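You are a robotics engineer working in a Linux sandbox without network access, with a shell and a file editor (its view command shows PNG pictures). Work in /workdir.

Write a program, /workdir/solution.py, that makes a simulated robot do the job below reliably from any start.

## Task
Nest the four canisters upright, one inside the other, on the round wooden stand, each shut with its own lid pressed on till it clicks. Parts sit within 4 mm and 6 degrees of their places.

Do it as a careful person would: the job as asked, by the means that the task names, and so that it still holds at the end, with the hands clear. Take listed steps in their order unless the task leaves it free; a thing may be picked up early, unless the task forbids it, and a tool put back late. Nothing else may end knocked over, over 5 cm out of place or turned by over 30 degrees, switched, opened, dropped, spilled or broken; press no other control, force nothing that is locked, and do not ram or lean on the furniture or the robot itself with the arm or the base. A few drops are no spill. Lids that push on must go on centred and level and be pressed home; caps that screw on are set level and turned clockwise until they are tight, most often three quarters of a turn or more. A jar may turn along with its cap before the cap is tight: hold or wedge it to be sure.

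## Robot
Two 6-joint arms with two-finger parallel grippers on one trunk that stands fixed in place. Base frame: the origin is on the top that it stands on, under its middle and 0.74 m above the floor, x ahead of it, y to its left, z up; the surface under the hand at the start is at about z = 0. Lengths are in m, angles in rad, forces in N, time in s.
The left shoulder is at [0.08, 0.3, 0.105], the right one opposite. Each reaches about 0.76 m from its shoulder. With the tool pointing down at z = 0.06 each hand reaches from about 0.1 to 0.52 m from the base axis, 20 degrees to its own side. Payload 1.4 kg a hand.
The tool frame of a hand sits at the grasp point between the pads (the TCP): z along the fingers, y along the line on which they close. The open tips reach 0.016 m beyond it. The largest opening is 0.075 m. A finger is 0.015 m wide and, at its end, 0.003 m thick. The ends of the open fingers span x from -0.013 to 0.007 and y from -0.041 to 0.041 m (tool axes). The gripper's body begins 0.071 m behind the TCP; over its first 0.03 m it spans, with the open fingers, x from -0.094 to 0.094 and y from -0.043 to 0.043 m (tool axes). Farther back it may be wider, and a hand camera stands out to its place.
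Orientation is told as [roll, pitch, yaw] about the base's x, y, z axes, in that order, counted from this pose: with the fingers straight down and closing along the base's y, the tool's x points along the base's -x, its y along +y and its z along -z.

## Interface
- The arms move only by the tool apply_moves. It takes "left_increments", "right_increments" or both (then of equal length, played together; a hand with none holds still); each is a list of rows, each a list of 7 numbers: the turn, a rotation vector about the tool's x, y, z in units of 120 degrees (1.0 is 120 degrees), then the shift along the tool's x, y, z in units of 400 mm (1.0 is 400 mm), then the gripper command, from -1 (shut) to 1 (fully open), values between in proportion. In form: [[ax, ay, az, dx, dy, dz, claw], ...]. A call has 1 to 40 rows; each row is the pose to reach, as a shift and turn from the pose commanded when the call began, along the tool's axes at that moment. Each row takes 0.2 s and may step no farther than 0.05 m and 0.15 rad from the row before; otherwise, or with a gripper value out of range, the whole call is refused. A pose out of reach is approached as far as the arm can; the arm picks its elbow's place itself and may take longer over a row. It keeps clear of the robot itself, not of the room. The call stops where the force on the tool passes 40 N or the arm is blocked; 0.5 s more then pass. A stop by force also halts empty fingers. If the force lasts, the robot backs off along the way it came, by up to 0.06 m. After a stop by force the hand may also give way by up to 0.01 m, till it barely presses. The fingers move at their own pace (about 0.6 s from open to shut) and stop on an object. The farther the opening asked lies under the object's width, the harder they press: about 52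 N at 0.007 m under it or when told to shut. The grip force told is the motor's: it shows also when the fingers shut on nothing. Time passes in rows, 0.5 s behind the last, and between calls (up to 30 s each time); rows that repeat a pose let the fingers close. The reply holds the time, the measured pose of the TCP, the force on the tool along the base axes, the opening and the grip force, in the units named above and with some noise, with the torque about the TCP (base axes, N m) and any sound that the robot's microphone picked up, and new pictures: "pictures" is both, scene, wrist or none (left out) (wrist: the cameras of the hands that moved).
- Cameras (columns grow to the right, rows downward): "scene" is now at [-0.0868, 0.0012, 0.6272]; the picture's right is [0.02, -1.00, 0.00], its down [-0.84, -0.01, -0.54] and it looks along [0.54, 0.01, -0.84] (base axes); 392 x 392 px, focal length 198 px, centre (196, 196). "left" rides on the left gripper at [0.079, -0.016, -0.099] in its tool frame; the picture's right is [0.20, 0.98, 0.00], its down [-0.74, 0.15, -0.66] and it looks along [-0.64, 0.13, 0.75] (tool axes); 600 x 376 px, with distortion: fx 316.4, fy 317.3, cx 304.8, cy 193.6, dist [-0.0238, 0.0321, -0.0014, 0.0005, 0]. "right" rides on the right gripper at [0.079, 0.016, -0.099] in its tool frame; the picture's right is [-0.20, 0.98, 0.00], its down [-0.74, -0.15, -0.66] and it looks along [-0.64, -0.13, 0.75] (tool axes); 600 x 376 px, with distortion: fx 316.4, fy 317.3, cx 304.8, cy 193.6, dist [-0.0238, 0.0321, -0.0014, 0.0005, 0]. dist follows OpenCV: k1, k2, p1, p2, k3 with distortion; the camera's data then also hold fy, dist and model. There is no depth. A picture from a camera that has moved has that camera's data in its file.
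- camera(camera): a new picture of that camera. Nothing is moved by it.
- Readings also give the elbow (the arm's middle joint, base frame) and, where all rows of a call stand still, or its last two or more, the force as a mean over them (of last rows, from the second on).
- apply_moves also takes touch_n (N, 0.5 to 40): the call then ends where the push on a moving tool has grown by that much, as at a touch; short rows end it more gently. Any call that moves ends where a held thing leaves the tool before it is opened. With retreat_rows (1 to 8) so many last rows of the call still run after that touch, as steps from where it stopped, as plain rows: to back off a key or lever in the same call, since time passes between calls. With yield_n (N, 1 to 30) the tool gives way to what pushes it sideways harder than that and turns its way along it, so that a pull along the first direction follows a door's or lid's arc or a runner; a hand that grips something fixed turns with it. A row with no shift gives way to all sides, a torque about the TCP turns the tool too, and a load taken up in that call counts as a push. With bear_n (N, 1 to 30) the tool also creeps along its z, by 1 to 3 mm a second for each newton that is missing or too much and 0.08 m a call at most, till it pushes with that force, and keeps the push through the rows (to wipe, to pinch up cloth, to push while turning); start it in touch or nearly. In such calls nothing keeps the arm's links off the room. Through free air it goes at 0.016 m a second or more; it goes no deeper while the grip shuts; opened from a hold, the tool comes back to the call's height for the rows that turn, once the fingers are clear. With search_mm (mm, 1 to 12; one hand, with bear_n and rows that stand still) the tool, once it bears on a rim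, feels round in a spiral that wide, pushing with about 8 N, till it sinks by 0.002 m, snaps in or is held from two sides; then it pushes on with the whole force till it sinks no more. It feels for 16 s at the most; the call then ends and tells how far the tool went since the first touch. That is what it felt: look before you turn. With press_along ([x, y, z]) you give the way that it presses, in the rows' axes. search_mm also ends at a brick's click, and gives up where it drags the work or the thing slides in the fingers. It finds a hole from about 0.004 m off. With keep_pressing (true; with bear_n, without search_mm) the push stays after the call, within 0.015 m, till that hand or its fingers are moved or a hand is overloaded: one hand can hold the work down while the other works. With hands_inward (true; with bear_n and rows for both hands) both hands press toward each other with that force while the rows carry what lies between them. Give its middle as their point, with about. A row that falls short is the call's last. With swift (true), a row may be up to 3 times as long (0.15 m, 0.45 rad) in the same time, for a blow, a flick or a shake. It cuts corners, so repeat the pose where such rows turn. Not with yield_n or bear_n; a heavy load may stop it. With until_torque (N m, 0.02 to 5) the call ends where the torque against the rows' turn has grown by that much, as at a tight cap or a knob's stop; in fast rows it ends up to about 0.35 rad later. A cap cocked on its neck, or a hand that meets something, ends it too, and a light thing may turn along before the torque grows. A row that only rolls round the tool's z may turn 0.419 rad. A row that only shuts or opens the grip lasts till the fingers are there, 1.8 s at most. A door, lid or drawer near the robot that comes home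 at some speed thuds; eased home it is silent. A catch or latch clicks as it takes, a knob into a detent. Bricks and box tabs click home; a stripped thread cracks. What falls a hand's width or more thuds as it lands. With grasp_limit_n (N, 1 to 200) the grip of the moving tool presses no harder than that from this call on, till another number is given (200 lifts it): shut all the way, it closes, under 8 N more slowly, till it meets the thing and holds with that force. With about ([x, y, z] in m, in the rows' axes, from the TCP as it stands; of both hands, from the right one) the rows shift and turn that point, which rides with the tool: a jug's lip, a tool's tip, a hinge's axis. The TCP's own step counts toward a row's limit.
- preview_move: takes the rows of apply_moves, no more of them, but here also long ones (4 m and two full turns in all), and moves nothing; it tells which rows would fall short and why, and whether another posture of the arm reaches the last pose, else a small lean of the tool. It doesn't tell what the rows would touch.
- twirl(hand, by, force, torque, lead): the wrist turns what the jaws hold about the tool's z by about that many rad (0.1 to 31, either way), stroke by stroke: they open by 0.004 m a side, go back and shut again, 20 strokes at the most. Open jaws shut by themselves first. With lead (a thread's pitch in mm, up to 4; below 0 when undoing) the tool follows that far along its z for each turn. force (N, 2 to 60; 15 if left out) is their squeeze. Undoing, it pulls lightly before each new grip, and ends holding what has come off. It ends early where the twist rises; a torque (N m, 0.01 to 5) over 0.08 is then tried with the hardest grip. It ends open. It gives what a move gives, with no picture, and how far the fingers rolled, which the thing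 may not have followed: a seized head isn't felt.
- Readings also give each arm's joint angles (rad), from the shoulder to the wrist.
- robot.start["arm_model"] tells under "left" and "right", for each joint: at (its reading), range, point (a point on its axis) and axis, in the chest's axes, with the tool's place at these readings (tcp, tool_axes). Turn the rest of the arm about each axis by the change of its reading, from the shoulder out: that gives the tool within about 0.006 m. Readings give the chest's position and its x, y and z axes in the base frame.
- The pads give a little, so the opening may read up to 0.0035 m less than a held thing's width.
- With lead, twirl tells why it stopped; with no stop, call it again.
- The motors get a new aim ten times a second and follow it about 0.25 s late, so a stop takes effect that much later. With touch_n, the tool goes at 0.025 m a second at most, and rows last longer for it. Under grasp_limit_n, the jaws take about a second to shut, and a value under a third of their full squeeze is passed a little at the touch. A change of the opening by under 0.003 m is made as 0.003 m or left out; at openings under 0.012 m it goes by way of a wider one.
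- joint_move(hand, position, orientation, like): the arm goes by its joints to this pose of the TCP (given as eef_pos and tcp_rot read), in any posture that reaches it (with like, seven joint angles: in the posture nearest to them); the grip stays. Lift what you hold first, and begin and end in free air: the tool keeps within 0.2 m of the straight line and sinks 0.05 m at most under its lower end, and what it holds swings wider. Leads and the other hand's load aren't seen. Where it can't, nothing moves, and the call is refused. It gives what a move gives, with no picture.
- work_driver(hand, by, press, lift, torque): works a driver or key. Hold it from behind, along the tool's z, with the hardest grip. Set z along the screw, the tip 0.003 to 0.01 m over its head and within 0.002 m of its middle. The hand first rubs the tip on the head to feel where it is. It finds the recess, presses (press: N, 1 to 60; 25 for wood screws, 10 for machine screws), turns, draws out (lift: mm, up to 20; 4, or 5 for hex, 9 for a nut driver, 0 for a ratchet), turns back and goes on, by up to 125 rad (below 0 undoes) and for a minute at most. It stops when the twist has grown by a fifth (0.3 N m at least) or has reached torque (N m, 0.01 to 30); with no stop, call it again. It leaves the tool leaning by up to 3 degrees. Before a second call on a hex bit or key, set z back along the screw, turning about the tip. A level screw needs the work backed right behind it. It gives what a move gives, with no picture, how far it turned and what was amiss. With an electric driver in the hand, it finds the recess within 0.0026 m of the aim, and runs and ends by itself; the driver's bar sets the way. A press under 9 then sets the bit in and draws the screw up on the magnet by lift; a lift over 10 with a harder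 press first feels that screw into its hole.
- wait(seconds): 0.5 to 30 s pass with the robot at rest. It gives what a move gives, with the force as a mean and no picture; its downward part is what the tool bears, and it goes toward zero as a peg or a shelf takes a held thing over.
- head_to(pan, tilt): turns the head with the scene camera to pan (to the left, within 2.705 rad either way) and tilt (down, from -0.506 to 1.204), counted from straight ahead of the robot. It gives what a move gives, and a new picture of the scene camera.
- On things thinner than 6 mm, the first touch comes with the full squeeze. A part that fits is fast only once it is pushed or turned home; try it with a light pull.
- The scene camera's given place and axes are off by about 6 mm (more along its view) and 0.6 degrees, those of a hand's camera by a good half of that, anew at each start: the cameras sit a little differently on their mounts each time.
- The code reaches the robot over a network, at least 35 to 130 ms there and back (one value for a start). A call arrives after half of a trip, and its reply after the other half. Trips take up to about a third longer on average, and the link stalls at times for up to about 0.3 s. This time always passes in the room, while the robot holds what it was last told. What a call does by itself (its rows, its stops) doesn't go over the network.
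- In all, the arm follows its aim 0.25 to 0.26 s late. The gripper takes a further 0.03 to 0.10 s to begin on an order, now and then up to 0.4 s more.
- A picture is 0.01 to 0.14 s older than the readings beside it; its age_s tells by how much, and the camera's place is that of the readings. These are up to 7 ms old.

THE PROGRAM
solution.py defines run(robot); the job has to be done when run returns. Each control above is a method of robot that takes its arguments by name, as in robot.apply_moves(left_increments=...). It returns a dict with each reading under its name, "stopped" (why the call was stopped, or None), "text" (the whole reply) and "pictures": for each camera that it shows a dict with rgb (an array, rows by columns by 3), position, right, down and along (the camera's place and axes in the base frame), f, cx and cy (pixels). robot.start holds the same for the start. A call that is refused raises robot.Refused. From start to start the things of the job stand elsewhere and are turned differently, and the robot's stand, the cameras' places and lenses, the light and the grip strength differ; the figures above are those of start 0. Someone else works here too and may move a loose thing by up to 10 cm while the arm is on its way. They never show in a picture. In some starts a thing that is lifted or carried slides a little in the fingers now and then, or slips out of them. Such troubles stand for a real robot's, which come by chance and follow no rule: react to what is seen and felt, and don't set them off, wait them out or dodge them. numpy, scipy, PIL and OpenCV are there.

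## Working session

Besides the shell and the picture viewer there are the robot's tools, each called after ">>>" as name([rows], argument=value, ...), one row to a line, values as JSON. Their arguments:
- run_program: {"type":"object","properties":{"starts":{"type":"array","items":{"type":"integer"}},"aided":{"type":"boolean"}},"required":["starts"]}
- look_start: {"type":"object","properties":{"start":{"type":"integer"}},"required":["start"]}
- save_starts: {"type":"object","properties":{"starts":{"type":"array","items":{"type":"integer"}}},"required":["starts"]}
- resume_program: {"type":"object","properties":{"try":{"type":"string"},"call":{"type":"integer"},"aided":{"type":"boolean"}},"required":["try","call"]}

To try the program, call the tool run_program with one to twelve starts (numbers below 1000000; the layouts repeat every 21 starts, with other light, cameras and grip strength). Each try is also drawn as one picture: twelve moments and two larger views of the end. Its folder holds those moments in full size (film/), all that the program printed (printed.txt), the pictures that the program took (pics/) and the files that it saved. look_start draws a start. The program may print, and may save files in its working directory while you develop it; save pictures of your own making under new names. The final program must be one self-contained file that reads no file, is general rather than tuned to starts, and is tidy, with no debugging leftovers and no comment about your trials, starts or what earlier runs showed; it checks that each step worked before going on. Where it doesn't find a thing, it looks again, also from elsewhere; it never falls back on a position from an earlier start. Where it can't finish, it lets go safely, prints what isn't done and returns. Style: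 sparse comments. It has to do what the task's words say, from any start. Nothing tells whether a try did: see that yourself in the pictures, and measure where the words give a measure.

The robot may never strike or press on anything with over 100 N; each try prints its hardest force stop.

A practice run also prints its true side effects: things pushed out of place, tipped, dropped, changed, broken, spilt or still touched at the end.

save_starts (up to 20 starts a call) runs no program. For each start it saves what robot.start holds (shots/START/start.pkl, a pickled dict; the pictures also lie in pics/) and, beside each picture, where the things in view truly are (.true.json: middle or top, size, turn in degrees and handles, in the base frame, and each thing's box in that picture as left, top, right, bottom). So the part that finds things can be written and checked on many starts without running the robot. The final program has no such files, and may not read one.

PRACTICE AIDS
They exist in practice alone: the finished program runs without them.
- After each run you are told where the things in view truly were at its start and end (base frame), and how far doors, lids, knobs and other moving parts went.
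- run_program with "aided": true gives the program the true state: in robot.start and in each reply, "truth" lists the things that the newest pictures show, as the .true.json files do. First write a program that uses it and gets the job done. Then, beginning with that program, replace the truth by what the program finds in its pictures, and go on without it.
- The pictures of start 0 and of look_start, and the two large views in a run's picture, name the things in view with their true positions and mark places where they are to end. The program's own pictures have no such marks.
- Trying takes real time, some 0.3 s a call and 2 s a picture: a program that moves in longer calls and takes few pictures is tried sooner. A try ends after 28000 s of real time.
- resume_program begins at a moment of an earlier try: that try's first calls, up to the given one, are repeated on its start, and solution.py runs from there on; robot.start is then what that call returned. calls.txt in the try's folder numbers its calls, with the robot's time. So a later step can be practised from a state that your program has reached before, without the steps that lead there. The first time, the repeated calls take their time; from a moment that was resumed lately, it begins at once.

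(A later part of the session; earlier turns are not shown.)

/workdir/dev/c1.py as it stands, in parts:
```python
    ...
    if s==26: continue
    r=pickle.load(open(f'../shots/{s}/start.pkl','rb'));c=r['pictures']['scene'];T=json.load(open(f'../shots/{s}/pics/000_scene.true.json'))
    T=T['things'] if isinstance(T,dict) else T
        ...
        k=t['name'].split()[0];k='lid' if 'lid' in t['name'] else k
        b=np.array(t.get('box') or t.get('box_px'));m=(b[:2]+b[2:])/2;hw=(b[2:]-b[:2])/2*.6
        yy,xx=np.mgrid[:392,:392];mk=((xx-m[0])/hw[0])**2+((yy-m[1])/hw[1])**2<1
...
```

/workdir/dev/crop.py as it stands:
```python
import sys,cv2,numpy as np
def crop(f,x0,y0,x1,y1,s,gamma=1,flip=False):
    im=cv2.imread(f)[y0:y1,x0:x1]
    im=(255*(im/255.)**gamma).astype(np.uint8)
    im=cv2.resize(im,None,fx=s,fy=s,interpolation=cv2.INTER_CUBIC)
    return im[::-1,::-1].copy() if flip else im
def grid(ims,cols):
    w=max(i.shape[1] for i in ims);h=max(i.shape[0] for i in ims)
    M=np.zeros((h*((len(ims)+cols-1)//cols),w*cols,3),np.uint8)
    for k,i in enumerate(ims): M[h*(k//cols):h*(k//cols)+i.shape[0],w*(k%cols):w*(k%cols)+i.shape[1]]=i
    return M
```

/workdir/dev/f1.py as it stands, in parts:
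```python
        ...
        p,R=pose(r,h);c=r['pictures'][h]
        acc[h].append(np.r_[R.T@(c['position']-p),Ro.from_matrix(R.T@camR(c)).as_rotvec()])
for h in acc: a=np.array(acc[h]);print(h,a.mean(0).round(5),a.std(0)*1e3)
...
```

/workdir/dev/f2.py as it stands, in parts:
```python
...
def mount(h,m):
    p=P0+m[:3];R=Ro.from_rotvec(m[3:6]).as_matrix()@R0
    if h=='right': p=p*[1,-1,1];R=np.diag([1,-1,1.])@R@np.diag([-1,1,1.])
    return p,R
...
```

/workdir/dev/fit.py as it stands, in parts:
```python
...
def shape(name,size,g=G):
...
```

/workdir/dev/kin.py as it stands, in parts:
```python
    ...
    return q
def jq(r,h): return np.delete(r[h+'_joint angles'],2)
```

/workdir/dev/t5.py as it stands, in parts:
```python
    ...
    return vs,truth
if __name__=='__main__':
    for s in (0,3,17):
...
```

View /workdir/dev/m0.png

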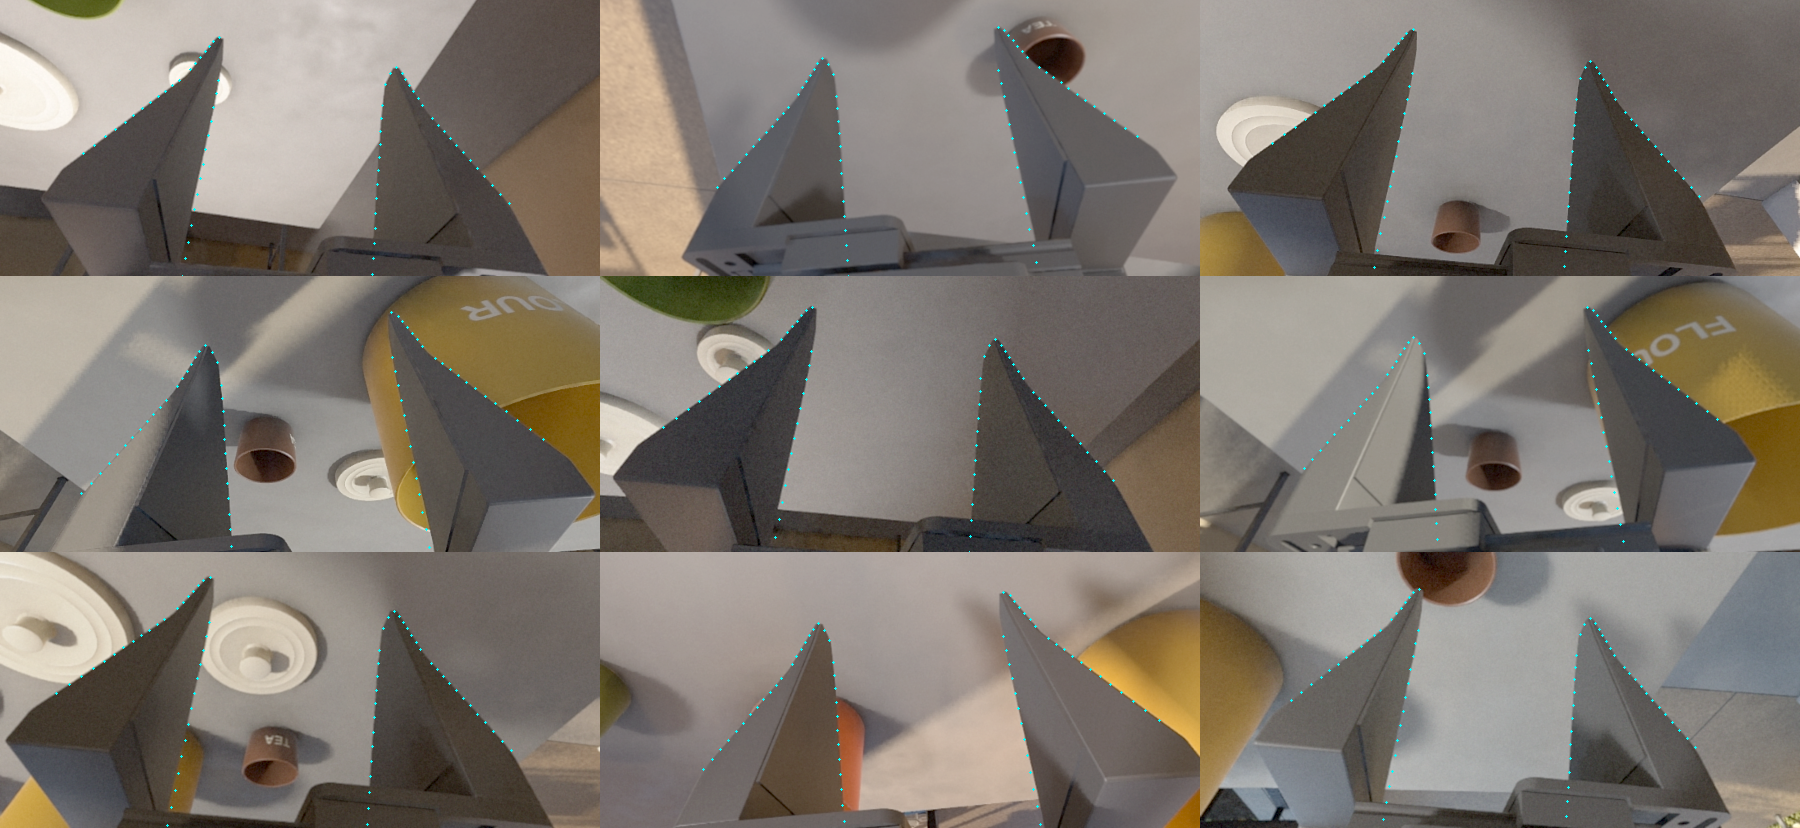

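```bash
cd /workdir/dev; sed -i "s/        b=np.array(t.get('box') or t.get('box_px'));/        if not t.get('box'): continue\n        b=np.array(t['box']);/" c1.py; python3 c1.py
```

```text
wb [[0.01, 0.06, 0.11], [0.01, 0.05, 0.09], [4.5, 4.76, 5.05]]
wooden [[0.25, 0.3, 0.32], [0.13, 0.24, 0.31], [-0.54, -0.3, -0.08]]
flour [[0.19, 0.28, 0.4], [0.74, 1.02, 1.32], [-0.92, -0.3, 0.11]]
sugar [[0.68, 0.8, 1.21], [0.39, 0.71, 0.93], [-1.81, -0.85, -0.42]]
coffee [[-0.2, -0.11, -0.03], [0.6, 0.81, 0.97], [-1.36, -0.97, -0.32]]
tea [[0.22, 0.37, 0.43], [0.13, 0.23, 0.34], [-1.63, -0.95, -0.69]]
lid [[-0.04, 0.01, 0.04], [0.01, 0.05, 0.08], [0.12, 0.49, 0.75]]
```

View /workdir/dev/m0.png

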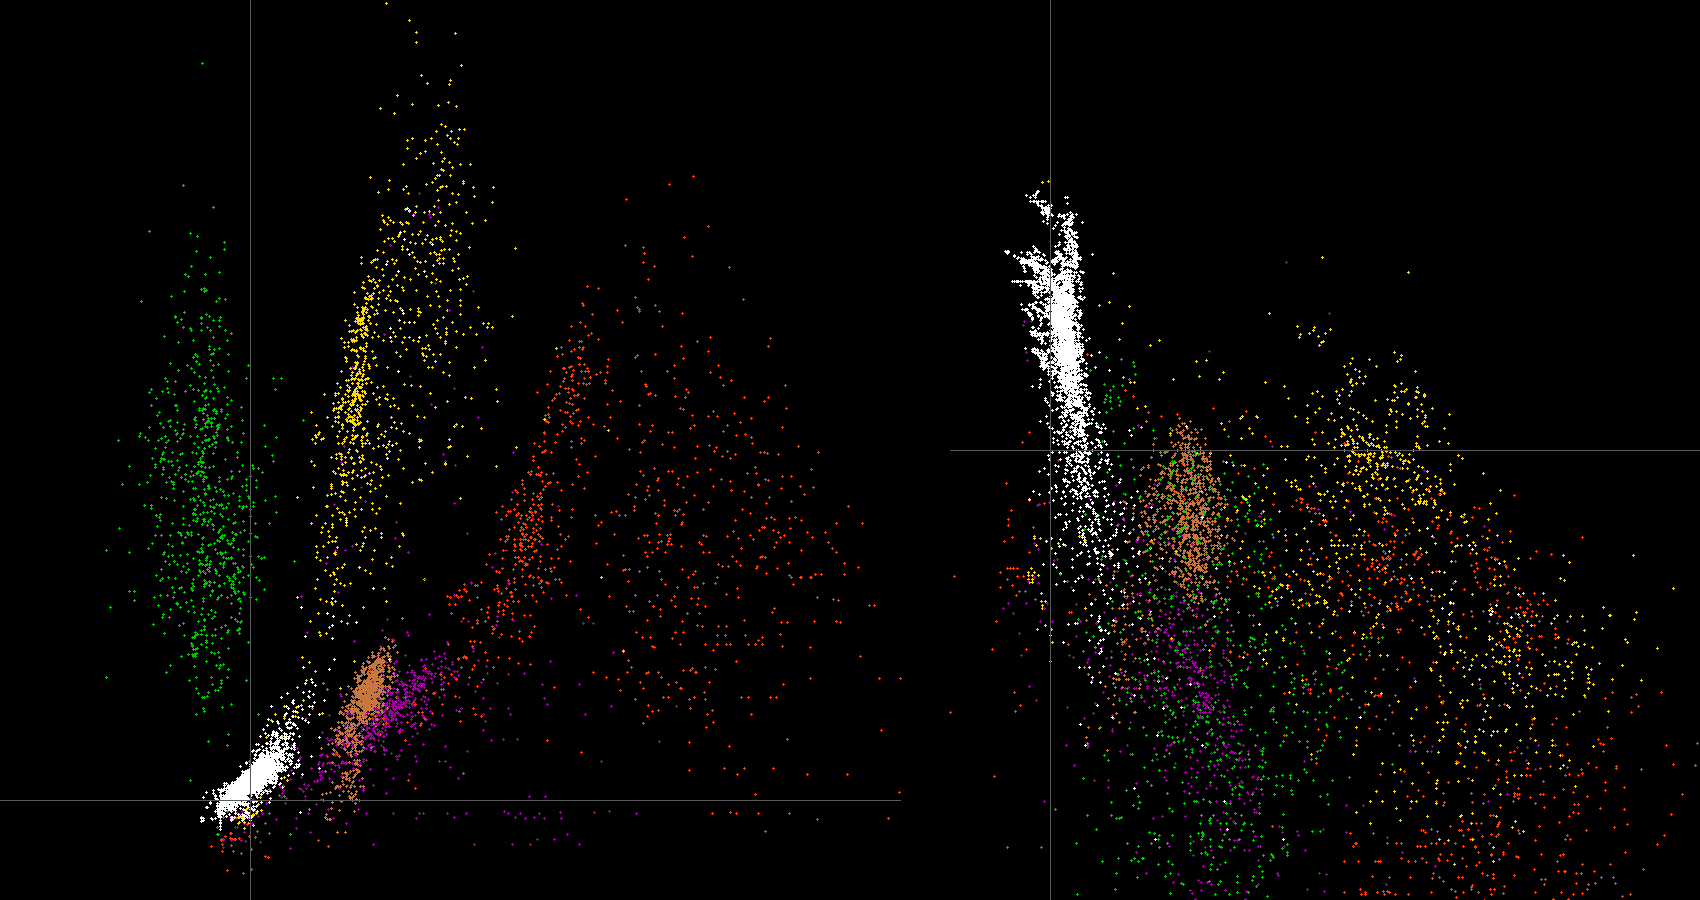

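```bash
cd /workdir/dev; python3 - <<'E'
import pickle
r=pickle.load(open('../shots/0/start.pkl','rb'))
m=r['arm_model']
for h in ('left','right'):
    v=m[h]
    print(h,type(v), v.keys() if isinstance(v,dict) else len(v))
    for j in v['joints']: print('  ',j)
print([k for k in r])
E
python3 - <<'E'
import sys; sys.path.insert(0,'/workdir/dev')
from crop import *
import pickle
ims=[]
for s,h in((0,'right'),(3,'left'),(17,'right')):
    L=pickle.load(open(f'/workdir/runs/007_start{s}/log.pkl','rb'))
    P=[r for r in L if 'cmd' in r and h in r['pictures']]
    for k in {0:(1,2,6),3:(8,9,10),17:(8,9,10)}[s]: ims.append(P[k]['pictures'][h]['rgb'][:,:,::-1])
cv2.imwrite('/workdir/dev/m0.png',grid(ims,3))
E
```

```text
left <class 'dict'> dict_keys(['at', 'range', 'point', 'axis', 'slides', 'tcp', 'tool_axes'])Traceback (most recent call last):
  File "<stdin>", line 7, in <module>
KeyError: 'joints'
```

View /workdir/dev/m0.png

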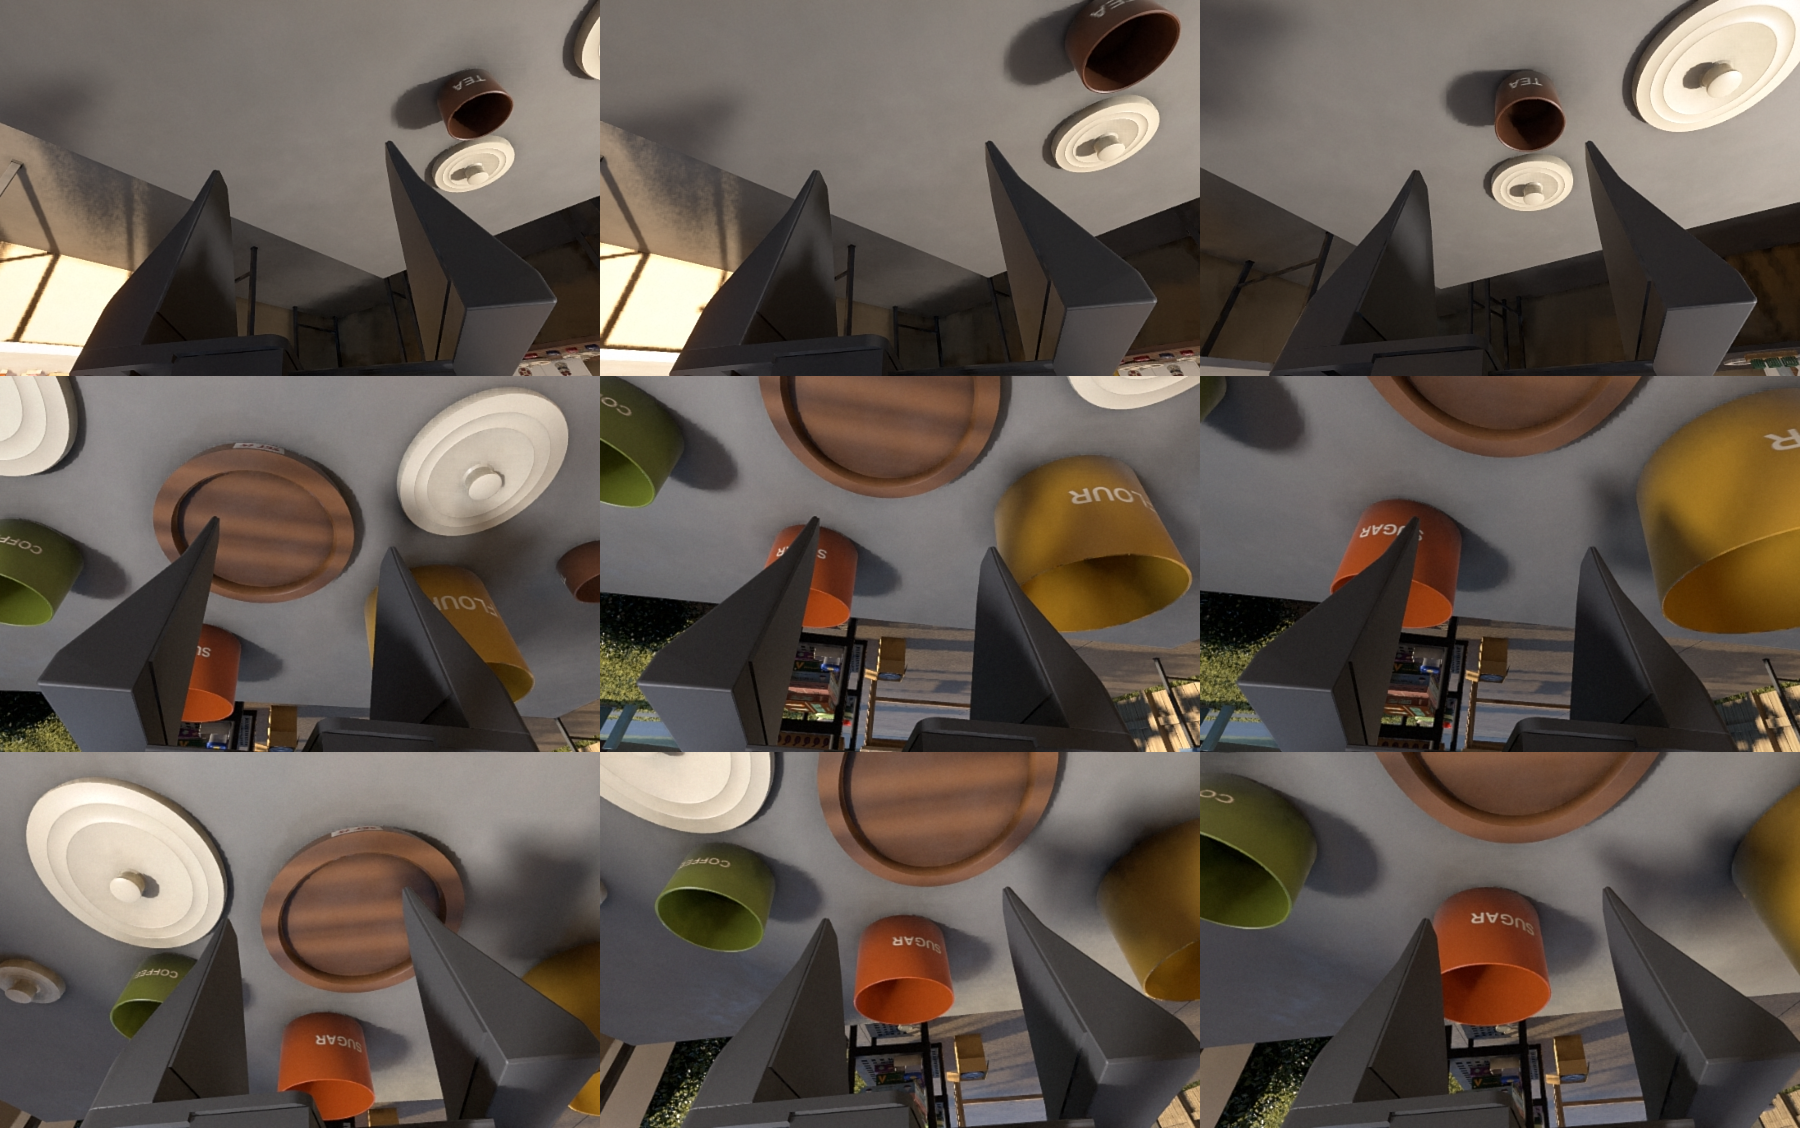

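```bash
cd /workdir/dev; python3 - <<'E'
import pickle
r=pickle.load(open('../shots/0/start.pkl','rb'))
for h in ('left','right'): print(r['arm_model'][h]['range'])
E
mkdir -p src; cat > src/p1.py <<'E'
"""Nests four lidded canisters on the wooden stand, working from the inside out.

The head camera finds things roughly. The hand cameras fit their outlines, and one Kalman filter
learns from these fits both where the things are and how far the arms' readings are off.
"""
import cv2
import numpy as np
from scipy.spatial import ConvexHull
from scipy.spatial.transform import Rotation

MM = 1e-3
UP = np.array([0., 0., 1.])
DOWN = np.diag([-1., 1., -1.])

# name: colour, radius, height, weight in N
THINGS = {
    'stand': ('wood', 98 * MM, 22 * MM, 0.),
    'flour canister': ('yellow', 78 * MM, 123 * MM, 1.5),
    'sugar canister': ('orange', 62 * MM, 96 * MM, 1.),
    'coffee canister': ('green', 46 * MM, 69 * MM, .5),
    'tea canister': ('brown', 30 * MM, 42 * MM, .2),
    'large lid': ('cream', 82 * MM, 28 * MM, .6),
    'medium lid': ('cream', 66 * MM, 28 * MM, .4),
    'small lid': ('cream', 50 * MM, 28 * MM, .25),
    'tiny lid': ('cream', 34 * MM, 28 * MM, .1),
}
WALL, FLOOR = 2 * MM, 4 * MM
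SKIRT, OVERLAP, KNOB_R = 12 * MM, 8 * MM, 11 * MM
RECESS_R, RECESS_Z = 80 * MM, 12 * MM

# The left arm; the right one is its mirror image.
BASE = np.array([.06, .3, 0.])
SHOULDER_R, SHOULDER_Z = .02, .105
UPPER_ARM, FOREARM, FOREARM_BEND, WRIST_LINK = .264, .25224, .2402, .074
WRIST = np.array([-.044, 0., -.1662])
JOINT_LOW = np.array([-1.52, -1.3, .27, -1.52, .06, -2.03])
JOINT_HIGH = np.array([2.04, 1.9, 3.03, 1.52, 3.08, 2.03])
STIFFNESS = np.array([80., 80., 80., 10., 10., 10.])
STICTION = np.array([2., 4., 4.5, 3.5, 1., 1.]) * MM
FULL_OPENING = 75 * MM
# Cross-sections of a finger: z, near x, far x, thickness
FINGER = np.array([[15.3, 6, -7.3, 2.5], [-11.5, 6.2, -26.4, 7.3], [-52, 6.3, -55, 24], [-62, 6.3, -62, 24]]) * MM
CAMERA_AT = np.array([79., -16.3, -98.6]) * MM
CAMERA_TURN = np.array([-.5998, -.4883, 1.304])
# Expected size of the errors: base shift and tilt, joint offsets and gains, flex, link lengths and
# twists, tool shift and turn, focal length and picture centre
ERROR_SPREAD = np.r_[.008, .004, .003, [.02] * 3, [.03] * 5, [.008] * 6, [.003] * 3, [.004] * 2, [.005] * 3,
                     [.001] * 3, [.008] * 3, .005, 3., 3.]


class Trouble(Exception):
    """A step did not go as planned."""


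def turn(vector):
    return Rotation.from_rotvec(vector).as_matrix()


def turn_of(matrix):
    return Rotation.from_matrix(matrix).as_rotvec()


def norm(vectors):
    return np.linalg.norm(vectors, axis=-1)


def ramp(value, low, high):
    return np.clip((value - low) / (high - low), 0, 1)


def ring(radius, z, angles):
    return np.stack([radius * np.cos(angles), radius * np.sin(angles), z + 0 * angles], -1)


def around(count):
    return np.arange(count) * 2 * np.pi / count


class Thing:
    """A stand, canister or lid. Its origin is the middle of its underside."""

    def __init__(self, name, first):
        self.name = name
        self.colour, self.radius, self.height, self.weight = THINGS[name]
        self.is_lid, self.is_stand = self.colour == 'cream', self.colour == 'wood'
        self.slot = slice(first, first + 5)
        self.lid = None
        self.holder = None
        self.found = self.confirmed = False

    @property
    def has_knob(self):
        return self.is_lid or self.lid is not None

    @property
    def lid_z(self):
        return 0. if self.is_lid else self.height - OVERLAP

    @property
    def top(self):
        return self.lid_z + self.lid.height if self.lid else self.height

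    @property
    def width(self):
        return (self.lid or self).radius

    def solids(self):
        """Hollow cylinders: inner radius, outer radius, bottom, top."""
        r, h, z = self.radius, self.height, self.lid_z
        if self.is_stand:
            return [(RECESS_R, r, 0, h), (-1, r, 0, RECESS_Z)]
        solids = [] if self.is_lid else [(r - WALL, r, 0, h), (-1, r, 0, FLOOR)]
        if self.has_knob:
            solids += [(-1, self.width, z, z + SKIRT), (-1, KNOB_R, z + SKIRT, self.top)]
        return solids

    def drums(self):
        """The parts that make up the silhouette: colour, radius, bottom, top."""
        drums = [] if self.is_lid else [(self.colour, self.radius, 0, self.lid_z if self.lid else self.height)]
        if self.has_knob:
            drums.append(('cream', self.width - .2 * MM, self.lid_z, self.lid_z + SKIRT))
        return drums

    def edges(self, eye):
        """Edge points as seen from eye: place, tangent, weight, whether convex, silhouette colour."""
        groups = []

        def add_ring(radius, z, weight, convex=1, colour='', side=0):
            angles = around(int(np.clip(radius / MM * 1.3, 20, 84)))
            points = ring(radius, z, angles)
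            facing = np.sign(points[:, :2] @ eye[:2] - radius ** 2)
            groups.append((points, ring(1, 0, angles + np.pi / 2), np.full(len(angles), weight),
                           np.full(len(angles), convex), np.where(facing == side, colour, '')))

        for colour, radius, low, high in self.drums():
            if colour == 'cream' or not self.lid:
                add_ring(radius - .5 * MM * self.is_stand, high, 1., colour=colour, side=-1)
            add_ring(radius, low, .15, colour=colour, side=1)
            distance = norm(eye[:2])
            if distance > 1.05 * radius:
                z = np.linspace(low, high, int((high - low) / (6 * MM)) + 3)[1:-1]
                for sign in (-1, 1):
                    angle = np.arctan2(eye[1], eye[0]) + sign * np.arccos(radius / distance)
                    groups.append((ring(radius, z, angle + 0 * z), np.outer(0 * z + sign, UP), 0 * z + .6,
                                   0 * z + 1, np.full(len(z), colour)))
        if self.is_stand:
            add_ring(RECESS_R, self.height, 1., convex=-1)
        elif self.has_knob:
            add_ring(KNOB_R + MM, self.top - 1.5 * MM, .15)
        else:
            add_ring(self.radius - WALL, self.height, 1., convex=-1)
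        return [np.concatenate(column) for column in zip(*groups)]

    def hides(self, points, eye):
        """Which of the points lie behind this thing; all in its own frame."""
        rays = eye - points
        rise = np.where(abs(rays[:, 2]) < 1e-9, 1e-9, rays[:, 2])
        nearest = -(points[:, :2] * rays[:, :2]).sum(1) / ((rays[:, :2] ** 2).sum(1) + 1e-12)
        hidden, skin = np.zeros(len(points), bool), .6 * MM
        for inner, outer, low, high in self.solids():
            ends = np.sort([(low + skin - points[:, 2]) / rise, (high - skin - points[:, 2]) / rise], 0).clip(0, 1)
            steps = np.vstack([ends, nearest.clip(*ends)])
            radii = norm(points[:, :2] + steps[..., None] * rays[:, :2])
            hidden |= (ends[1] > ends[0]) & (radii.min(0) < outer - skin) & (radii.max(0) > inner + skin)
        return hidden


class View:
    """A picture with its camera."""

    def __init__(self, picture):
        self.picture = picture
        self.eye = np.array(picture['position'], float)
        axes = np.column_stack([picture['right'], picture['down'], picture['along']])
        self.axes = Rotation.from_matrix(axes).as_matrix()
        self.lens = np.zeros(3)
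        rgb = np.asarray(picture['rgb'], np.float32)
        self.log = cv2.GaussianBlur(np.log(rgb + 25), (0, 0), .7)
        self.blind = np.zeros(rgb.shape[:2], np.uint8)
        tone = np.log(cv2.GaussianBlur(rgb, (0, 0), .7) + 10)
        chroma = tone[..., :2] - tone[..., 1:]
        grey = chroma[(abs(chroma - .04).max(2) < .16) & (tone[..., 1] > 4)]
        chroma -= np.median(grey, 0) if len(grey) > 500 else .05
        red, yellow = chroma[..., 0], chroma[..., 1]
        warm = ramp(1.6 * red - yellow, -.15, .1)
        self.neutral = ramp(norm(chroma), .5, .3)
        self.likeness = {
            'green': ramp(yellow, .1, .35) * ramp(red, .14, .02),
            'yellow': ramp(yellow, .2, .5) * ramp(red, .02, .12) * (1 - warm),
            'orange': ramp(red, .3, .55) * warm,
            'brown': ramp(red - .4 * yellow, .05, .2) * warm * ramp(yellow, .7, .45),
            'wood': ramp(red - .4 * yellow, .03, .15) * warm * ramp(red, .7, .5),
            'cream': tone[..., 2] / .3,
        }

    def project(self, points):
        c = self.picture
        local = (points - self.eye) @ self.axes
        depth = np.maximum(local[..., 2], 1e-3)
        x, y = (local[..., 0] / depth).clip(-5, 5), (local[..., 1] / depth).clip(-5, 5)
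        k1, k2, p1, p2 = c.get('dist', np.zeros(5))[:4]
        square = x * x + y * y
        radial = 1 + np.minimum(square, 2) * (k1 + k2 * np.minimum(square, 2))
        u = c['f'] * (x * radial + 2 * p1 * x * y + p2 * (square + 2 * x * x))
        v = c.get('fy', c['f']) * (y * radial + p1 * (square + 2 * y * y) + 2 * p2 * x * y)
        pixels = np.stack([u, v], -1) * (1 + self.lens[0]) + [c['cx'], c['cy']] + self.lens[1:]
        return np.where(local[..., 2:] > .01, pixels, -1e3)

    def normals(self, points, tangents):
        along = self.project(points + 1e-4 * tangents) - self.project(points)
        return along[..., ::-1] * [-1, 1] / (norm(along)[..., None] + 1e-12)

    def cover(self, mask, points, border):
        """Marks the convex hull of the points in the mask."""
        pixels = self.project(points)
        pixels = pixels[pixels[:, 0] != -1e3]
        if len(pixels) > 2:
            hull = cv2.convexHull(pixels.round().astype(np.int32))
            cv2.fillConvexPoly(mask, hull, 1)
            cv2.polylines(mask, [hull], True, 1, 2 * border + 1)

    @staticmethod
    def read(image, pixels):
        rows, columns = image.shape[:2]
        return image[pixels[..., 1].astype(int).clip(0, rows - 1), pixels[..., 0].astype(int).clip(0, columns - 1)]

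    def sees(self, pixels, blind=None):
        inside = ((pixels > 4) & (pixels < np.array(self.blind.shape[::-1]) - 4)).all(-1)
        return inside & (self.read(self.blind if blind is None else blind, pixels) == 0)

    def contrast(self, colour, inside, outside):
        """How much more the inside pixels look like the colour than the outside ones, from -1 to 1."""
        image = self.likeness[colour]
        step = (self.read(image, inside) - self.read(image, outside)).clip(-1, 1)
        return step * self.read(self.neutral, inside) if colour == 'cream' else step

    def nearest_edges(self, pixels, normals, reach):
        """For each pixel, the offset along its normal to the likeliest edge, and how good that edge is."""
        length = np.ceil(max(3, 2.5 * reach))
        steps = np.arange(-length - 1, length + 1.01, .5)
        profile = 0
        for aside in (-1.5, 0, 1.5):
            middle = pixels + aside * normals[:, ::-1] * [-1, 1] - .5
            at = (middle[:, None] + steps[:, None] * normals[:, None]).astype(np.float32)
            profile = profile + cv2.remap(self.log, at, None, cv2.INTER_CUBIC, borderMode=cv2.BORDER_REPLICATE) / 3
        slope = profile[:, 2:] - profile[:, :-2]
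        grey = slope.mean(2)
        strength = np.sqrt(grey ** 2 + 3 * ((slope - grey[..., None]) ** 2).sum(2))
        before, here, after = strength[:, :-2], strength[:, 1:-1], strength[:, 2:]
        peak = (here >= before) & (here > after) & (here > .015)
        offset = steps[2:-2] + peak * .25 * (before - after) / np.minimum(before - 2 * here + after, -1e-9)
        score = peak * here / (here + .08) * np.exp(-.5 * (offset / reach) ** 2)
        best = np.arange(len(pixels)), score.argmax(1)
        return offset[best], score[best]

    def by_shift(self, points, normals):
        """How many pixels an edge moves along its normal for each metre that its point moves."""
        local = (points - self.eye) @ self.axes
        inward = -(normals * local[:, :2]).sum(1) / local[:, 2]
        return (np.c_[normals, inward] * self.picture['f'] / local[:, 2:]) @ self.axes.T

    def match(self, drums, places, blind):
        """How well the silhouette of the drums shows at each of the places, from -1 to 1."""
        total = seen = whole = 0
        to_eye = self.eye - places
        heading = np.arctan2(to_eye[:, 1], to_eye[:, 0])[:, None]
        for colour, radius, low, high in drums:
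            half = np.arccos(np.minimum(radius / norm(to_eye[:, :2]), 1))[:, None]
            near, far, rise = np.linspace(-1, 1, 9), np.linspace(0, 1, 15), np.array([.33, .67])
            angles = np.hstack([half * near, half + 0 * rise, half + 2 * (np.pi - half) * far, -half + 0 * rise])
            z = low + (high - low) * np.r_[0 * near, rise, 0 * far + 1, rise[::-1]]
            pixels = self.project(places[:, None] + ring(radius, z, heading + angles))
            along = np.roll(pixels, -1, 1) - np.roll(pixels, 1, 1)
            length = norm(along) + 1e-9
            centre = pixels.mean(1, keepdims=True)
            margin = 1.2 + .07 * norm(pixels - centre).mean(1)[:, None, None]
            outward = margin * along[..., ::-1] * [-1, 1] / length[..., None]
            step = np.minimum(self.contrast(colour, pixels - outward, pixels + outward),
                              self.contrast(colour, .6 * pixels + .4 * centre, pixels + outward) + .2)
            weight = length * (self.sees(pixels + outward, blind) & self.sees(pixels - outward, blind))
            total, seen, whole = total + (weight * step).sum(1), seen + weight.sum(1), whole + length.sum(1)
        return total / np.maximum(seen + .15 * whole + 10, .6 * whole), seen / whole


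class Belief:
    """Kalman filter over the arms' errors and the things' poses."""

    def __init__(self):
        count = len(ERROR_SPREAD)
        self.things = {name: Thing(name, 2 * count + 5 * i) for i, name in enumerate(THINGS)}
        self.present = list(self.things.values())
        self.mean = np.zeros(2 * count + 5 * len(THINGS))
        self.cov = np.diag(np.r_[ERROR_SPREAD, ERROR_SPREAD, np.ones(5 * len(THINGS))] ** 2)
        self.random = np.random.default_rng(0)

    def standing(self, *without):
        return [t for t in self.present if t.found and not t.holder and t not in without]

    def place(self, thing):
        return self.pose(thing)[0]

    def pose(self, thing):
        origin, axes = thing.holder.load_frame() if thing.holder else (np.zeros(3), np.eye(3))
        state = self.mean[thing.slot]
        return origin + axes @ state[:3], axes @ turn(np.r_[state[3:], 0])

    def spread(self, thing):
        return np.sqrt(np.diag(self.cov)[thing.slot][:2].max())

    def put(self, thing, place, across, height=.2 * MM, tilt=.002):
        self.mean[thing.slot] = np.r_[place, 0, 0]
        self.cov[thing.slot], self.cov[:, thing.slot] = 0, 0
        self.loosen(thing, across, height, tilt)
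        thing.found = True

    def loosen(self, thing, across, height=0., tilt=0.):
        self.cov[thing.slot, thing.slot] += np.diag([across, across, height, tilt, tilt]) ** 2

    def unhidden(self, view, points, owner):
        free = np.ones(len(points), bool)
        for thing in self.present:
            if thing.found or thing is owner:
                origin, axes = self.pose(thing)
                free &= ~thing.hides((points - origin) @ axes, (view.eye - origin) @ axes)
        return free

    def outline(self, thing, view, origin, axes):
        """The thing's edges at the given pose, less those that things hide."""
        points, tangents, *rest = thing.edges((view.eye - origin) @ axes)
        believed, believed_axes = self.pose(thing)
        free = self.unhidden(view, believed + points @ believed_axes.T, thing)
        return [origin + points[free] @ axes.T, tangents[free] @ axes.T] + [column[free] for column in rest]

    def spot(self, thing, view, near=None, reach=0.):
        """Searches the table in a picture; gives the likeliest place and its score."""
        blind = view.blind.copy()
        for other in self.present:
            if other.found and other is not thing:
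                origin, axes = self.pose(other)
                for _, radius, low, high in other.drums():
                    shell = np.vstack([ring(radius, z, around(24)) for z in (low, high)])
                    view.cover(blind, origin + shell @ axes.T, 1)
        step = 5 * MM
        if near is None:
            places = np.mgrid[0:.95:step, -1.1:1.1:step, 0:1].reshape(3, -1).T
            places = places[norm(abs(places) - BASE) < .87]
        else:
            places = np.mgrid[-reach:reach:step, -reach:reach:step, 0:1].reshape(3, -1).T + near
        middles = view.project(places + UP * thing.top / 2)
        likely = view.sees(middles + 0, 0 * blind)
        if not thing.has_knob:
            likely &= view.read(cv2.dilate(view.likeness[thing.colour], np.ones((5, 5))), middles) > .3
        for other in self.standing(thing):
            if other.top > self.place(thing)[2] + MM and abs(self.place(other)[2]) < 2 * MM:
                likely &= norm((places - self.place(other))[:, :2]) > thing.width + other.width - 20 * MM
        if not likely.any():
            return np.zeros(3), -1.
        places = places[likely]
        scores = np.concatenate([view.match(thing.drums(), part, blind)[0]
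                                 for part in np.array_split(places, len(places) // 4000 + 1)])
        fine = np.mgrid[-3:4, -3:4, 0:1].reshape(3, -1).T * 1.3 * MM
        places = (places[np.argsort(-scores)[:8], None] + fine).reshape(-1, 3)
        scores = view.match(thing.drums(), places, blind)[0]
        return places[scores.argmax()], scores.max()

    def link(self, thing, arm, origin):
        """How the state moves what the camera sees: the thing's shift and tilt, the lens, the edges' bias."""
        link = np.zeros((9, len(self.mean)))
        if thing.holder:
            axes = thing.holder.load_frame()[1]
            link[:3, thing.slot][:, :3], link[3:5, thing.slot][:, 3:] = axes, axes[:2, :2]
        else:
            link[:5, thing.slot] = np.eye(5)
            shifts, turns = np.split(arm.error_basis(arm.joints), 2)
            link[:3, arm.slot] = -shifts - np.cross(turns.T, origin - arm.pose()[0]).T
            link[3:5, arm.slot] = -turns[:2]
        link[5:8, arm.slot][:, -3:] = np.eye(3)
        return link

    def guess(self, view, outline, origin, prior):
        """The shift and tilt, within the prior, at which the colours fit the silhouette best."""
        points, tangents, _, _, colours = (column[outline[4] != ''] for column in outline)
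        normals = view.normals(points, tangents)
        root, stiffness = np.linalg.cholesky(prior[:5, :5]), np.linalg.inv(prior[:5, :5])
        blur = np.sqrt(np.trace(prior[:3, :3])) * view.picture['f'] / norm(view.eye - origin)
        seeds, scale, count = np.zeros((1, 5)), 1.2, 1500
        while len(points) > 5:
            tries = self.random.normal(size=(count, 5)) @ root.T * scale + seeds[np.arange(count) % len(seeds)]
            tries = np.vstack([seeds, tries])
            tilts = np.c_[tries[:, 3:], 0 * tries[:, 0]]
            pixels = view.project(points + tries[:, None, :3] + np.cross(tilts[:, None], points - origin))
            outward = normals * (1.5 + .2 * scale * blur)
            steps = sum((colours == colour) * view.contrast(colour, pixels - outward, pixels + outward)
                        for colour in np.unique(colours))
            seen = view.sees(pixels)
            score = (steps * seen).sum(1) / (seen.sum(1) + 12) - .008 * (tries @ stiffness * tries).sum(1)
            seeds, scale, count = tries[np.argsort(-score)[:12]], scale * .4, 500
            if scale * blur < 1.5:
                break
        return np.r_[seeds[0], np.zeros(4)]

    def fit(self, thing, view, prior, state):
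        """Fits the edges; gives the result, its information and how well the picture bears it out."""
        believed, believed_axes = self.pose(thing)
        stiffness = np.linalg.inv(prior)
        centre = np.array([view.picture['cx'], view.picture['cy']])
        for reach in (3, 2, 1.5, 1, .8, .7, .7):
            origin = believed + state[:3]
            outline = self.outline(thing, view, origin, turn(np.r_[state[3:5], 0]) @ believed_axes)
            seen = view.sees(view.project(outline[0]))
            points, tangents, weights, convex, colours = (column[seen] for column in outline)
            if weights.sum() < 12:
                return None
            pixels, normals = view.project(points), view.normals(points, tangents)
            by_shift = view.by_shift(points, normals)
            rows = np.c_[by_shift, np.cross(points - origin, by_shift)[:, :2],
                         (normals * (pixels - centre)).sum(1), normals, convex]
            pixels = pixels + normals * (rows[:, 5:] @ state[5:])[:, None]
            offsets, scores = view.nearest_edges(pixels, normals, reach)
            weighted = rows.T * weights * scores / (.6 * reach) ** 2
            information, pull = weighted @ rows, weighted @ (offsets + rows @ state)
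            state = np.linalg.solve(information + stiffness, pull)
        steps = sum((colours == colour) * view.contrast(colour, pixels - 2.5 * normals, pixels + 2.5 * normals)
                    for colour in np.unique(colours) if colour)
        contrast = np.sum(steps) / ((colours != '').sum() + 4)
        return state, information, pull, (weights * scores).sum() / (weights.sum() + 5), contrast

    def track(self, thing, view, arm):
        """Updates the belief from one thing in a hand camera's picture.

        Gives True if it was seen, False if it is not where it should be, None if too little of it shows.
        """
        arm.aim(view)
        origin, axes = self.pose(thing)
        outline = self.outline(thing, view, origin, axes)
        seen = view.sees(view.project(outline[0]))
        share = outline[2][seen].sum() / max(outline[2].sum(), .5 * thing.edges(UP)[2].sum())
        distance = norm(view.eye - origin)
        if share < .25 or outline[2][seen].sum() < 15 or distance > .65:
            return None
        link = self.link(thing, arm, origin)
        noise = np.diag(np.r_[[.15 * MM + distance * 7e-4] * 3, .003, .003, 1e-4, .1, .1, .3] ** 2)
        tight = link @ self.cov @ link.T + noise
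        loose = tight + np.diag(np.r_[6 * MM, 6 * MM, 1.5 * MM, .01, .01, np.zeros(4)] ** 2)
        starts = np.zeros(9), self.guess(view, outline, origin, loose)
        fits = [fit for fit in (self.fit(thing, view, loose, start) for start in starts) if fit]
        if not fits:
            return None
        state, information, pull, support, contrast = max(fits, key=lambda fit: fit[3] + .3 * fit[4])
        if support < .17 or contrast < .2 or support + .3 * contrast < .36:
            return False if share > .45 else None

        def surprise(prior):
            return (np.linalg.slogdet(np.eye(9) + prior @ information)[1]
                    - pull @ np.linalg.solve(information + np.linalg.inv(prior), pull))

        if surprise(tight) > surprise(loose) + 14:
            if share < .45 or support < .25:
                return None
            self.loosen(thing, 6 * MM, *((3 * MM, .05) if thing.holder else ()))
        noise[:3, :3] += np.eye(3) * (.03 * norm(state[:3])) ** 2
        prior = link @ self.cov @ link.T + noise
        gain = np.linalg.solve(prior, link @ self.cov).T
        posterior = np.linalg.inv(information + np.linalg.inv(prior))
        self.mean += gain @ posterior @ pull
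        self.cov -= gain @ (prior - posterior) @ gain.T
        self.cov = (self.cov + self.cov.T) / 2
        thing.confirmed = True
        return True


E
cat > src/p2.py <<'E'
def finger_points(opening, sign, fractions):
    """Points along the four long edges of a finger, in the tool frame."""
    z, near, far, thick = (np.interp(fractions, range(4), column) for column in FINGER.T)
    return np.array([np.c_[x, sign * (opening / 2 + t), z] for x in (near, far) for t in (0 * thick, thick)])


class Arm:
    """One arm: its kinematics, its camera, and where it truly is."""

    def __init__(self, name, belief):
        self.name, self.belief = name, belief
        self.side = 1 if name == 'left' else -1
        self.mirror = np.array([1., self.side, 1.])
        self.base = BASE * self.mirror
        first = len(ERROR_SPREAD) * (self.side < 0)
        self.slot = slice(first, first + len(ERROR_SPREAD))
        self.mount = np.zeros(6)
        self.load = self.load_axes = self.command = None
        self.grip = FULL_OPENING

    def read(self, reply):
        self.reading = (np.array(reply[self.name + '_eef_pos']),
                        Rotation.from_euler('xyz', reply[self.name + '_tcp_rot']).as_matrix() @ DOWN)
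        self.joints = self.solve(*self.reading)[0]
        self.opening = reply[self.name + '_gripper_width']

    def heading(self, place):
        return np.arctan2(place[..., 1] - self.base[1], place[..., 0] - self.base[0])

    def reach(self, place):
        return norm((place - self.base)[..., :2])

    def solve(self, place, axes):
        """Joint angles for one or many tool poses, and the room that is left to the arm's limits."""
        axes = axes * np.outer(self.mirror, self.mirror)
        wrist = (place - self.base) * self.mirror + axes @ WRIST
        heading = np.arctan2(wrist[..., 1], wrist[..., 0])
        local = turn(-heading[..., None] * UP) @ axes @ DOWN
        pitch = np.arctan2(local[..., 0, 2], local[..., 2, 2])
        r = norm(wrist[..., :2]) - SHOULDER_R + WRIST_LINK * np.sin(pitch)
        z = wrist[..., 2] - SHOULDER_Z + WRIST_LINK * np.cos(pitch)
        span = np.hypot(r, z)
        shoulder = np.arctan2(r, z) - np.arccos(
            np.clip((UPPER_ARM ** 2 + span ** 2 - FOREARM ** 2) / (2 * UPPER_ARM * span), -1, 1))
        elbow = np.pi + FOREARM_BEND - np.arccos(
            np.clip((UPPER_ARM ** 2 + FOREARM ** 2 - span ** 2) / (2 * UPPER_ARM * FOREARM), -1, 1))
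        joints = np.stack([-heading, shoulder, elbow, np.pi + pitch - shoulder - elbow,
                           np.pi / 2 - np.arcsin(local[..., 1, 2].clip(-1, 1)),
                           np.arctan2(local[..., 1, 0], local[..., 1, 1])], -1)
        room = np.minimum(joints - JOINT_LOW, JOINT_HIGH - joints).min(-1)
        return joints, np.minimum(room, 5 * (UPPER_ARM + FOREARM - span))

    def skeleton(self, joints):
        """A point on each joint's axis, the axes, and the tool's pose, for one or many postures."""
        first, shoulder, elbow, wrist, tilt, roll = np.moveaxis(joints, -1, 0)[..., None]
        x, y, z = np.eye(3)
        plane = turn(-first * z)
        upper = plane @ turn(shoulder * y)
        fore = plane @ turn((shoulder + elbow - FOREARM_BEND) * y)
        link = plane @ turn((shoulder + elbow + wrist - np.pi) * y)
        hand = link @ turn((tilt - np.pi / 2) * x)
        tool = hand @ turn(roll * z) @ DOWN
        points = np.cumsum([0 * plane @ z, plane @ [SHOULDER_R, 0, SHOULDER_Z], UPPER_ARM * upper @ z,
                            FOREARM * fore @ z, -WRIST_LINK * link @ z, 0 * plane @ z, -tool @ WRIST], 0)
        points = points * self.mirror + self.base
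        axes = np.array([-plane @ z] + [plane @ y] * 3 + [link @ x, hand @ z]) * self.mirror * self.side
        return points[:6], axes, (points[6], tool * np.outer(self.mirror, self.mirror))

    def jacobian(self, joints):
        points, axes, (place, _) = self.skeleton(joints)
        return np.c_[np.cross(axes, place - points), axes].T

    def error_basis(self, joints):
        """How each of the errors shifts and turns the tool."""
        points, axes, (place, tool) = self.skeleton(joints)
        by_joint = np.c_[np.cross(axes, place - points), axes]
        links = np.diff(points[1:4], axis=0)
        masses = np.array([points[1] + links[0] / 2, points[2] + links[1] / 2, (points[4] + place) / 2, place])
        weights = np.array([12., 10., 11., self.load.weight if self.load else 0.])
        torques = [np.cross(masses[i - 1:] - points[i], -UP) @ axes[i] @ weights[i - 1:] for i in (1, 2, 3)]

        def shifts(directions):
            return np.c_[directions, 0 * directions]

        def turns(directions, about):
            return np.c_[np.cross(directions, place - about), directions]

        twists = np.vstack([links / norm(links)[:, None], np.cross(axes[0], axes[1])])
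        return np.vstack([shifts(np.eye(3)), turns(np.eye(3), self.base), by_joint[1:],
                          by_joint * (joints - [0, .3, 1.5, 1.2, 1.57, 0])[:, None],
                          by_joint[1:4] * np.array(torques)[:, None], shifts(links), turns(twists, points[[1, 2, 1]]),
                          shifts(tool.T), turns(tool.T, place), np.zeros((3, 6))]).T

    def error(self, joints):
        return self.error_basis(joints) @ self.belief.mean[self.slot]

    def pose(self):
        error = self.error(self.joints)
        return self.reading[0] + error[:3], turn(error[3:]) @ self.reading[1]

    def to_reading(self, place, axes):
        """What the arm reads when the tool truly is at this pose."""
        reading = place, axes
        for _ in range(3):
            error = self.error(self.solve(*reading)[0])
            reading = place - error[:3], turn(-error[3:]) @ axes
        return reading

    def load_frame(self):
        place, axes = self.pose()
        return place, axes @ self.load_axes

    def aim(self, view, pose=None):
        """Puts the view's camera where it is believed to be."""
        place, axes = pose or self.pose()
        view.eye = place + axes @ ((CAMERA_AT + self.mount[:3]) * self.mirror)
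        view.axes = axes @ (turn(self.mount[3:]) @ turn(CAMERA_TURN) * np.outer(self.mirror, [self.side, 1, 1]))
        view.lens = np.zeros(3) if pose else self.belief.mean[self.slot][-3:]

    def mask_fingers(self, view):
        self.aim(view, (np.zeros(3), np.eye(3)))
        view.blind[:] = 0
        for sign in (-1, 1):
            for section in range(3):
                view.cover(view.blind, finger_points(self.opening, sign, [section, section + 1]).reshape(-1, 3), 5)
        view.cover(view.blind, np.mgrid[-60:9:68, -70:71:140, -90:-58:31].reshape(3, -1).T * MM, 6)

    def calibrate_mount(self, views):
        """Finds how the camera sits on the hand from the outline of the fully open fingers."""
        points, tangents = [], []
        for sign in (-1, 1):
            for edge, stop in ((1, 1.95), (2, 1.8)):
                fractions = np.linspace(.05, stop, 18)
                line = finger_points(FULL_OPENING, sign, fractions)[edge]
                points.append(line)
                tangents.append(finger_points(FULL_OPENING, sign, fractions + .01)[edge] - line)
            points.append(finger_points(FULL_OPENING, sign, [0])[:2].mean(0))
            tangents.append([[0, MM, 0]])
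        points, tangents = np.vstack(points), 1e3 * np.vstack(tangents)
        tool = np.zeros(3), np.eye(3)
        view = views[0]
        self.mount = np.zeros(6)
        self.aim(view, tool)
        normals = view.normals(points, tangents)
        shifts = np.mgrid[-8:9, -8:9, -8:9].reshape(3, -1).T * 1.5 * MM
        pixels = view.project(points - shifts[:, None] * self.mirror)
        score = 0
        for each in views:
            grey = cv2.GaussianBlur(each.log, (0, 0), 1.5).mean(2)
            slope = abs((view.read(np.dstack(np.gradient(grey)[::-1]), pixels) * normals).sum(-1))
            score = score + (slope / (slope + .02)).mean(1)
        self.mount[:3] = shifts[score.argmax()]
        stiffness = np.diag(np.repeat([3 * MM, .005], 3) ** -2.)
        for reach in (4, 3, 2, 1.5, 1, 1):
            self.aim(view, tool)
            pixels, normals = view.project(points), view.normals(points, tangents)
            offsets, scores = np.array([each.nearest_edges(pixels, normals, reach) for each in views]).swapaxes(0, 1)
            by_shift = view.by_shift(points, normals)
            rows = np.c_[-by_shift * self.mirror, np.cross(by_shift, points - view.eye) * self.mirror * self.side]
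            weighted = rows.T * 4 / len(views)
            self.mount += np.linalg.solve(weighted * scores.sum(0) @ rows + stiffness,
                                          weighted @ (scores * offsets).sum(0) - stiffness @ self.mount)

    def links(self, joints):
        """Spheres along the arm's links: their middles and radii."""
        points, _, (place, tool) = self.skeleton(joints)
        grip = place + tool @ [WRIST[0], 0, -.11]
        parts = [(points[0], points[1], 3, .05), (points[1], points[2], 9, .036), (points[2], points[3], 8, .045),
                 (points[3], points[4], 3, .042), (points[4], grip, 3, .034)]
        middles = np.concatenate([np.linspace(a, b, count, axis=-2) for a, b, count, _ in parts], -2)
        return middles, np.concatenate([[radius] * count for _, _, count, radius in parts])

    def hand(self, opening):
        """Spheres that stand for the fingers, the gripper's body and the camera, in the tool frame."""
        fingers = [finger_points(opening, sign, np.r_[0, .33, .67, 1:2:.25, 2, 3]).reshape(-1, 3) for sign in (-1, 1)]
        body = np.mgrid[-84:-3:20, -33:34:22, -91:-71:19].reshape(3, -1).T * MM
        camera = CAMERA_AT * self.mirror
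        stalk = np.linspace(camera, [WRIST[0], 0, -.14], 6)[1:]
        middles = np.vstack(fingers + [body, stalk, camera])
        return middles, np.r_[np.zeros(2 * len(fingers[0])), [10 * MM] * (len(body) + len(stalk)), 21 * MM]


E
cat > tp1.py <<'E'
import pickle,json,time,sys
exec(open('src/p1.py').read()+open('src/p2.py').read())
np.set_printoptions(precision=1,suppress=True,linewidth=200)
KEY={'wooden':'stand','flour':'flour canister','sugar':'sugar canister','coffee':'coffee canister','tea':'tea canister','large':'large lid','medium':'medium lid','small':'small lid','tiny':'tiny lid'}
def scene_view(r,arms):
    v=View(r['pictures']['scene'])
    for a in arms:
        a.read(r);m,rad=a.links(a.joints);hm,hr=a.hand(a.opening);p,R=a.pose()
        for c,q in zip(m,rad):
            u=v.project(c);cv2.circle(v.blind,tuple(u.round().astype(int).tolist()),int((q+.012)*v.picture['f']/max((c-v.eye)@v.axes[:,2],.05)),1,-1)
        v.cover(v.blind,p+hm@R.T,3)
    return v
if __name__=='__main__':
  ims=[]
  for s in range(0,40):
    if s==26: continue
    r=pickle.load(open(f'../shots/{s}/start.pkl','rb'));T={KEY[t['name'].split()[0]]:np.array(t['centre']) for t in json.load(open(f'../shots/{s}/pics/000_scene.true.json'))['things']}
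    B=Belief();arms=[Arm(n,B) for n in('left','right')];v=scene_view(r,arms);out=[];t0=time.time()
    if s==0:
        for a in arms: print(a.joints*1e3,np.delete(r[a.name+'_joint angles'],2)*1e3,(a.skeleton(a.joints)[2][0]-a.reading[0])*1e3,abs(a.skeleton(a.joints)[2][1]-a.reading[1]).max())
    for t in [B.things[n] for n in ('flour canister','sugar canister','coffee canister','stand','large lid','medium lid','small lid','tiny lid','tea canister')]:
        p,sc=B.spot(t,v);e=norm((p-T[t.name])[:2])*1e3 if t.name in T else -1
        out.append('%s %.2f/%d%s'%(t.name[:3],sc,e,'!' if e>25 else ' '))
        if sc>.35: B.put(t,p,.01)
    print(s,' '.join(out),'%.1fs'%(time.time()-t0))
    im=r['pictures']['scene']['rgb'][:,:,::-1].copy();im[v.blind>0]=im[v.blind>0]//2+np.uint8([60,0,0]);ims.append(im)
  from crop import grid
  cv2.imwrite('m0.png',grid(ims[:12],4))
E
python3 tp1.py
```

```text
[[-2.58309, 3.01942], [-1.53589, 2.05949], [0.0, 0.0], [0.03491, 3.05433], [-1.53589, 1.53589], [0.03491, 3.10669], [-2.05949, 2.05949]]
[[-2.58309, 3.01942], [-1.53589, 2.05949], [0.0, 0.0], [0.03491, 3.05433], [-1.53589, 1.53589], [0.03491, 3.10669], [-2.05949, 2.05949]]
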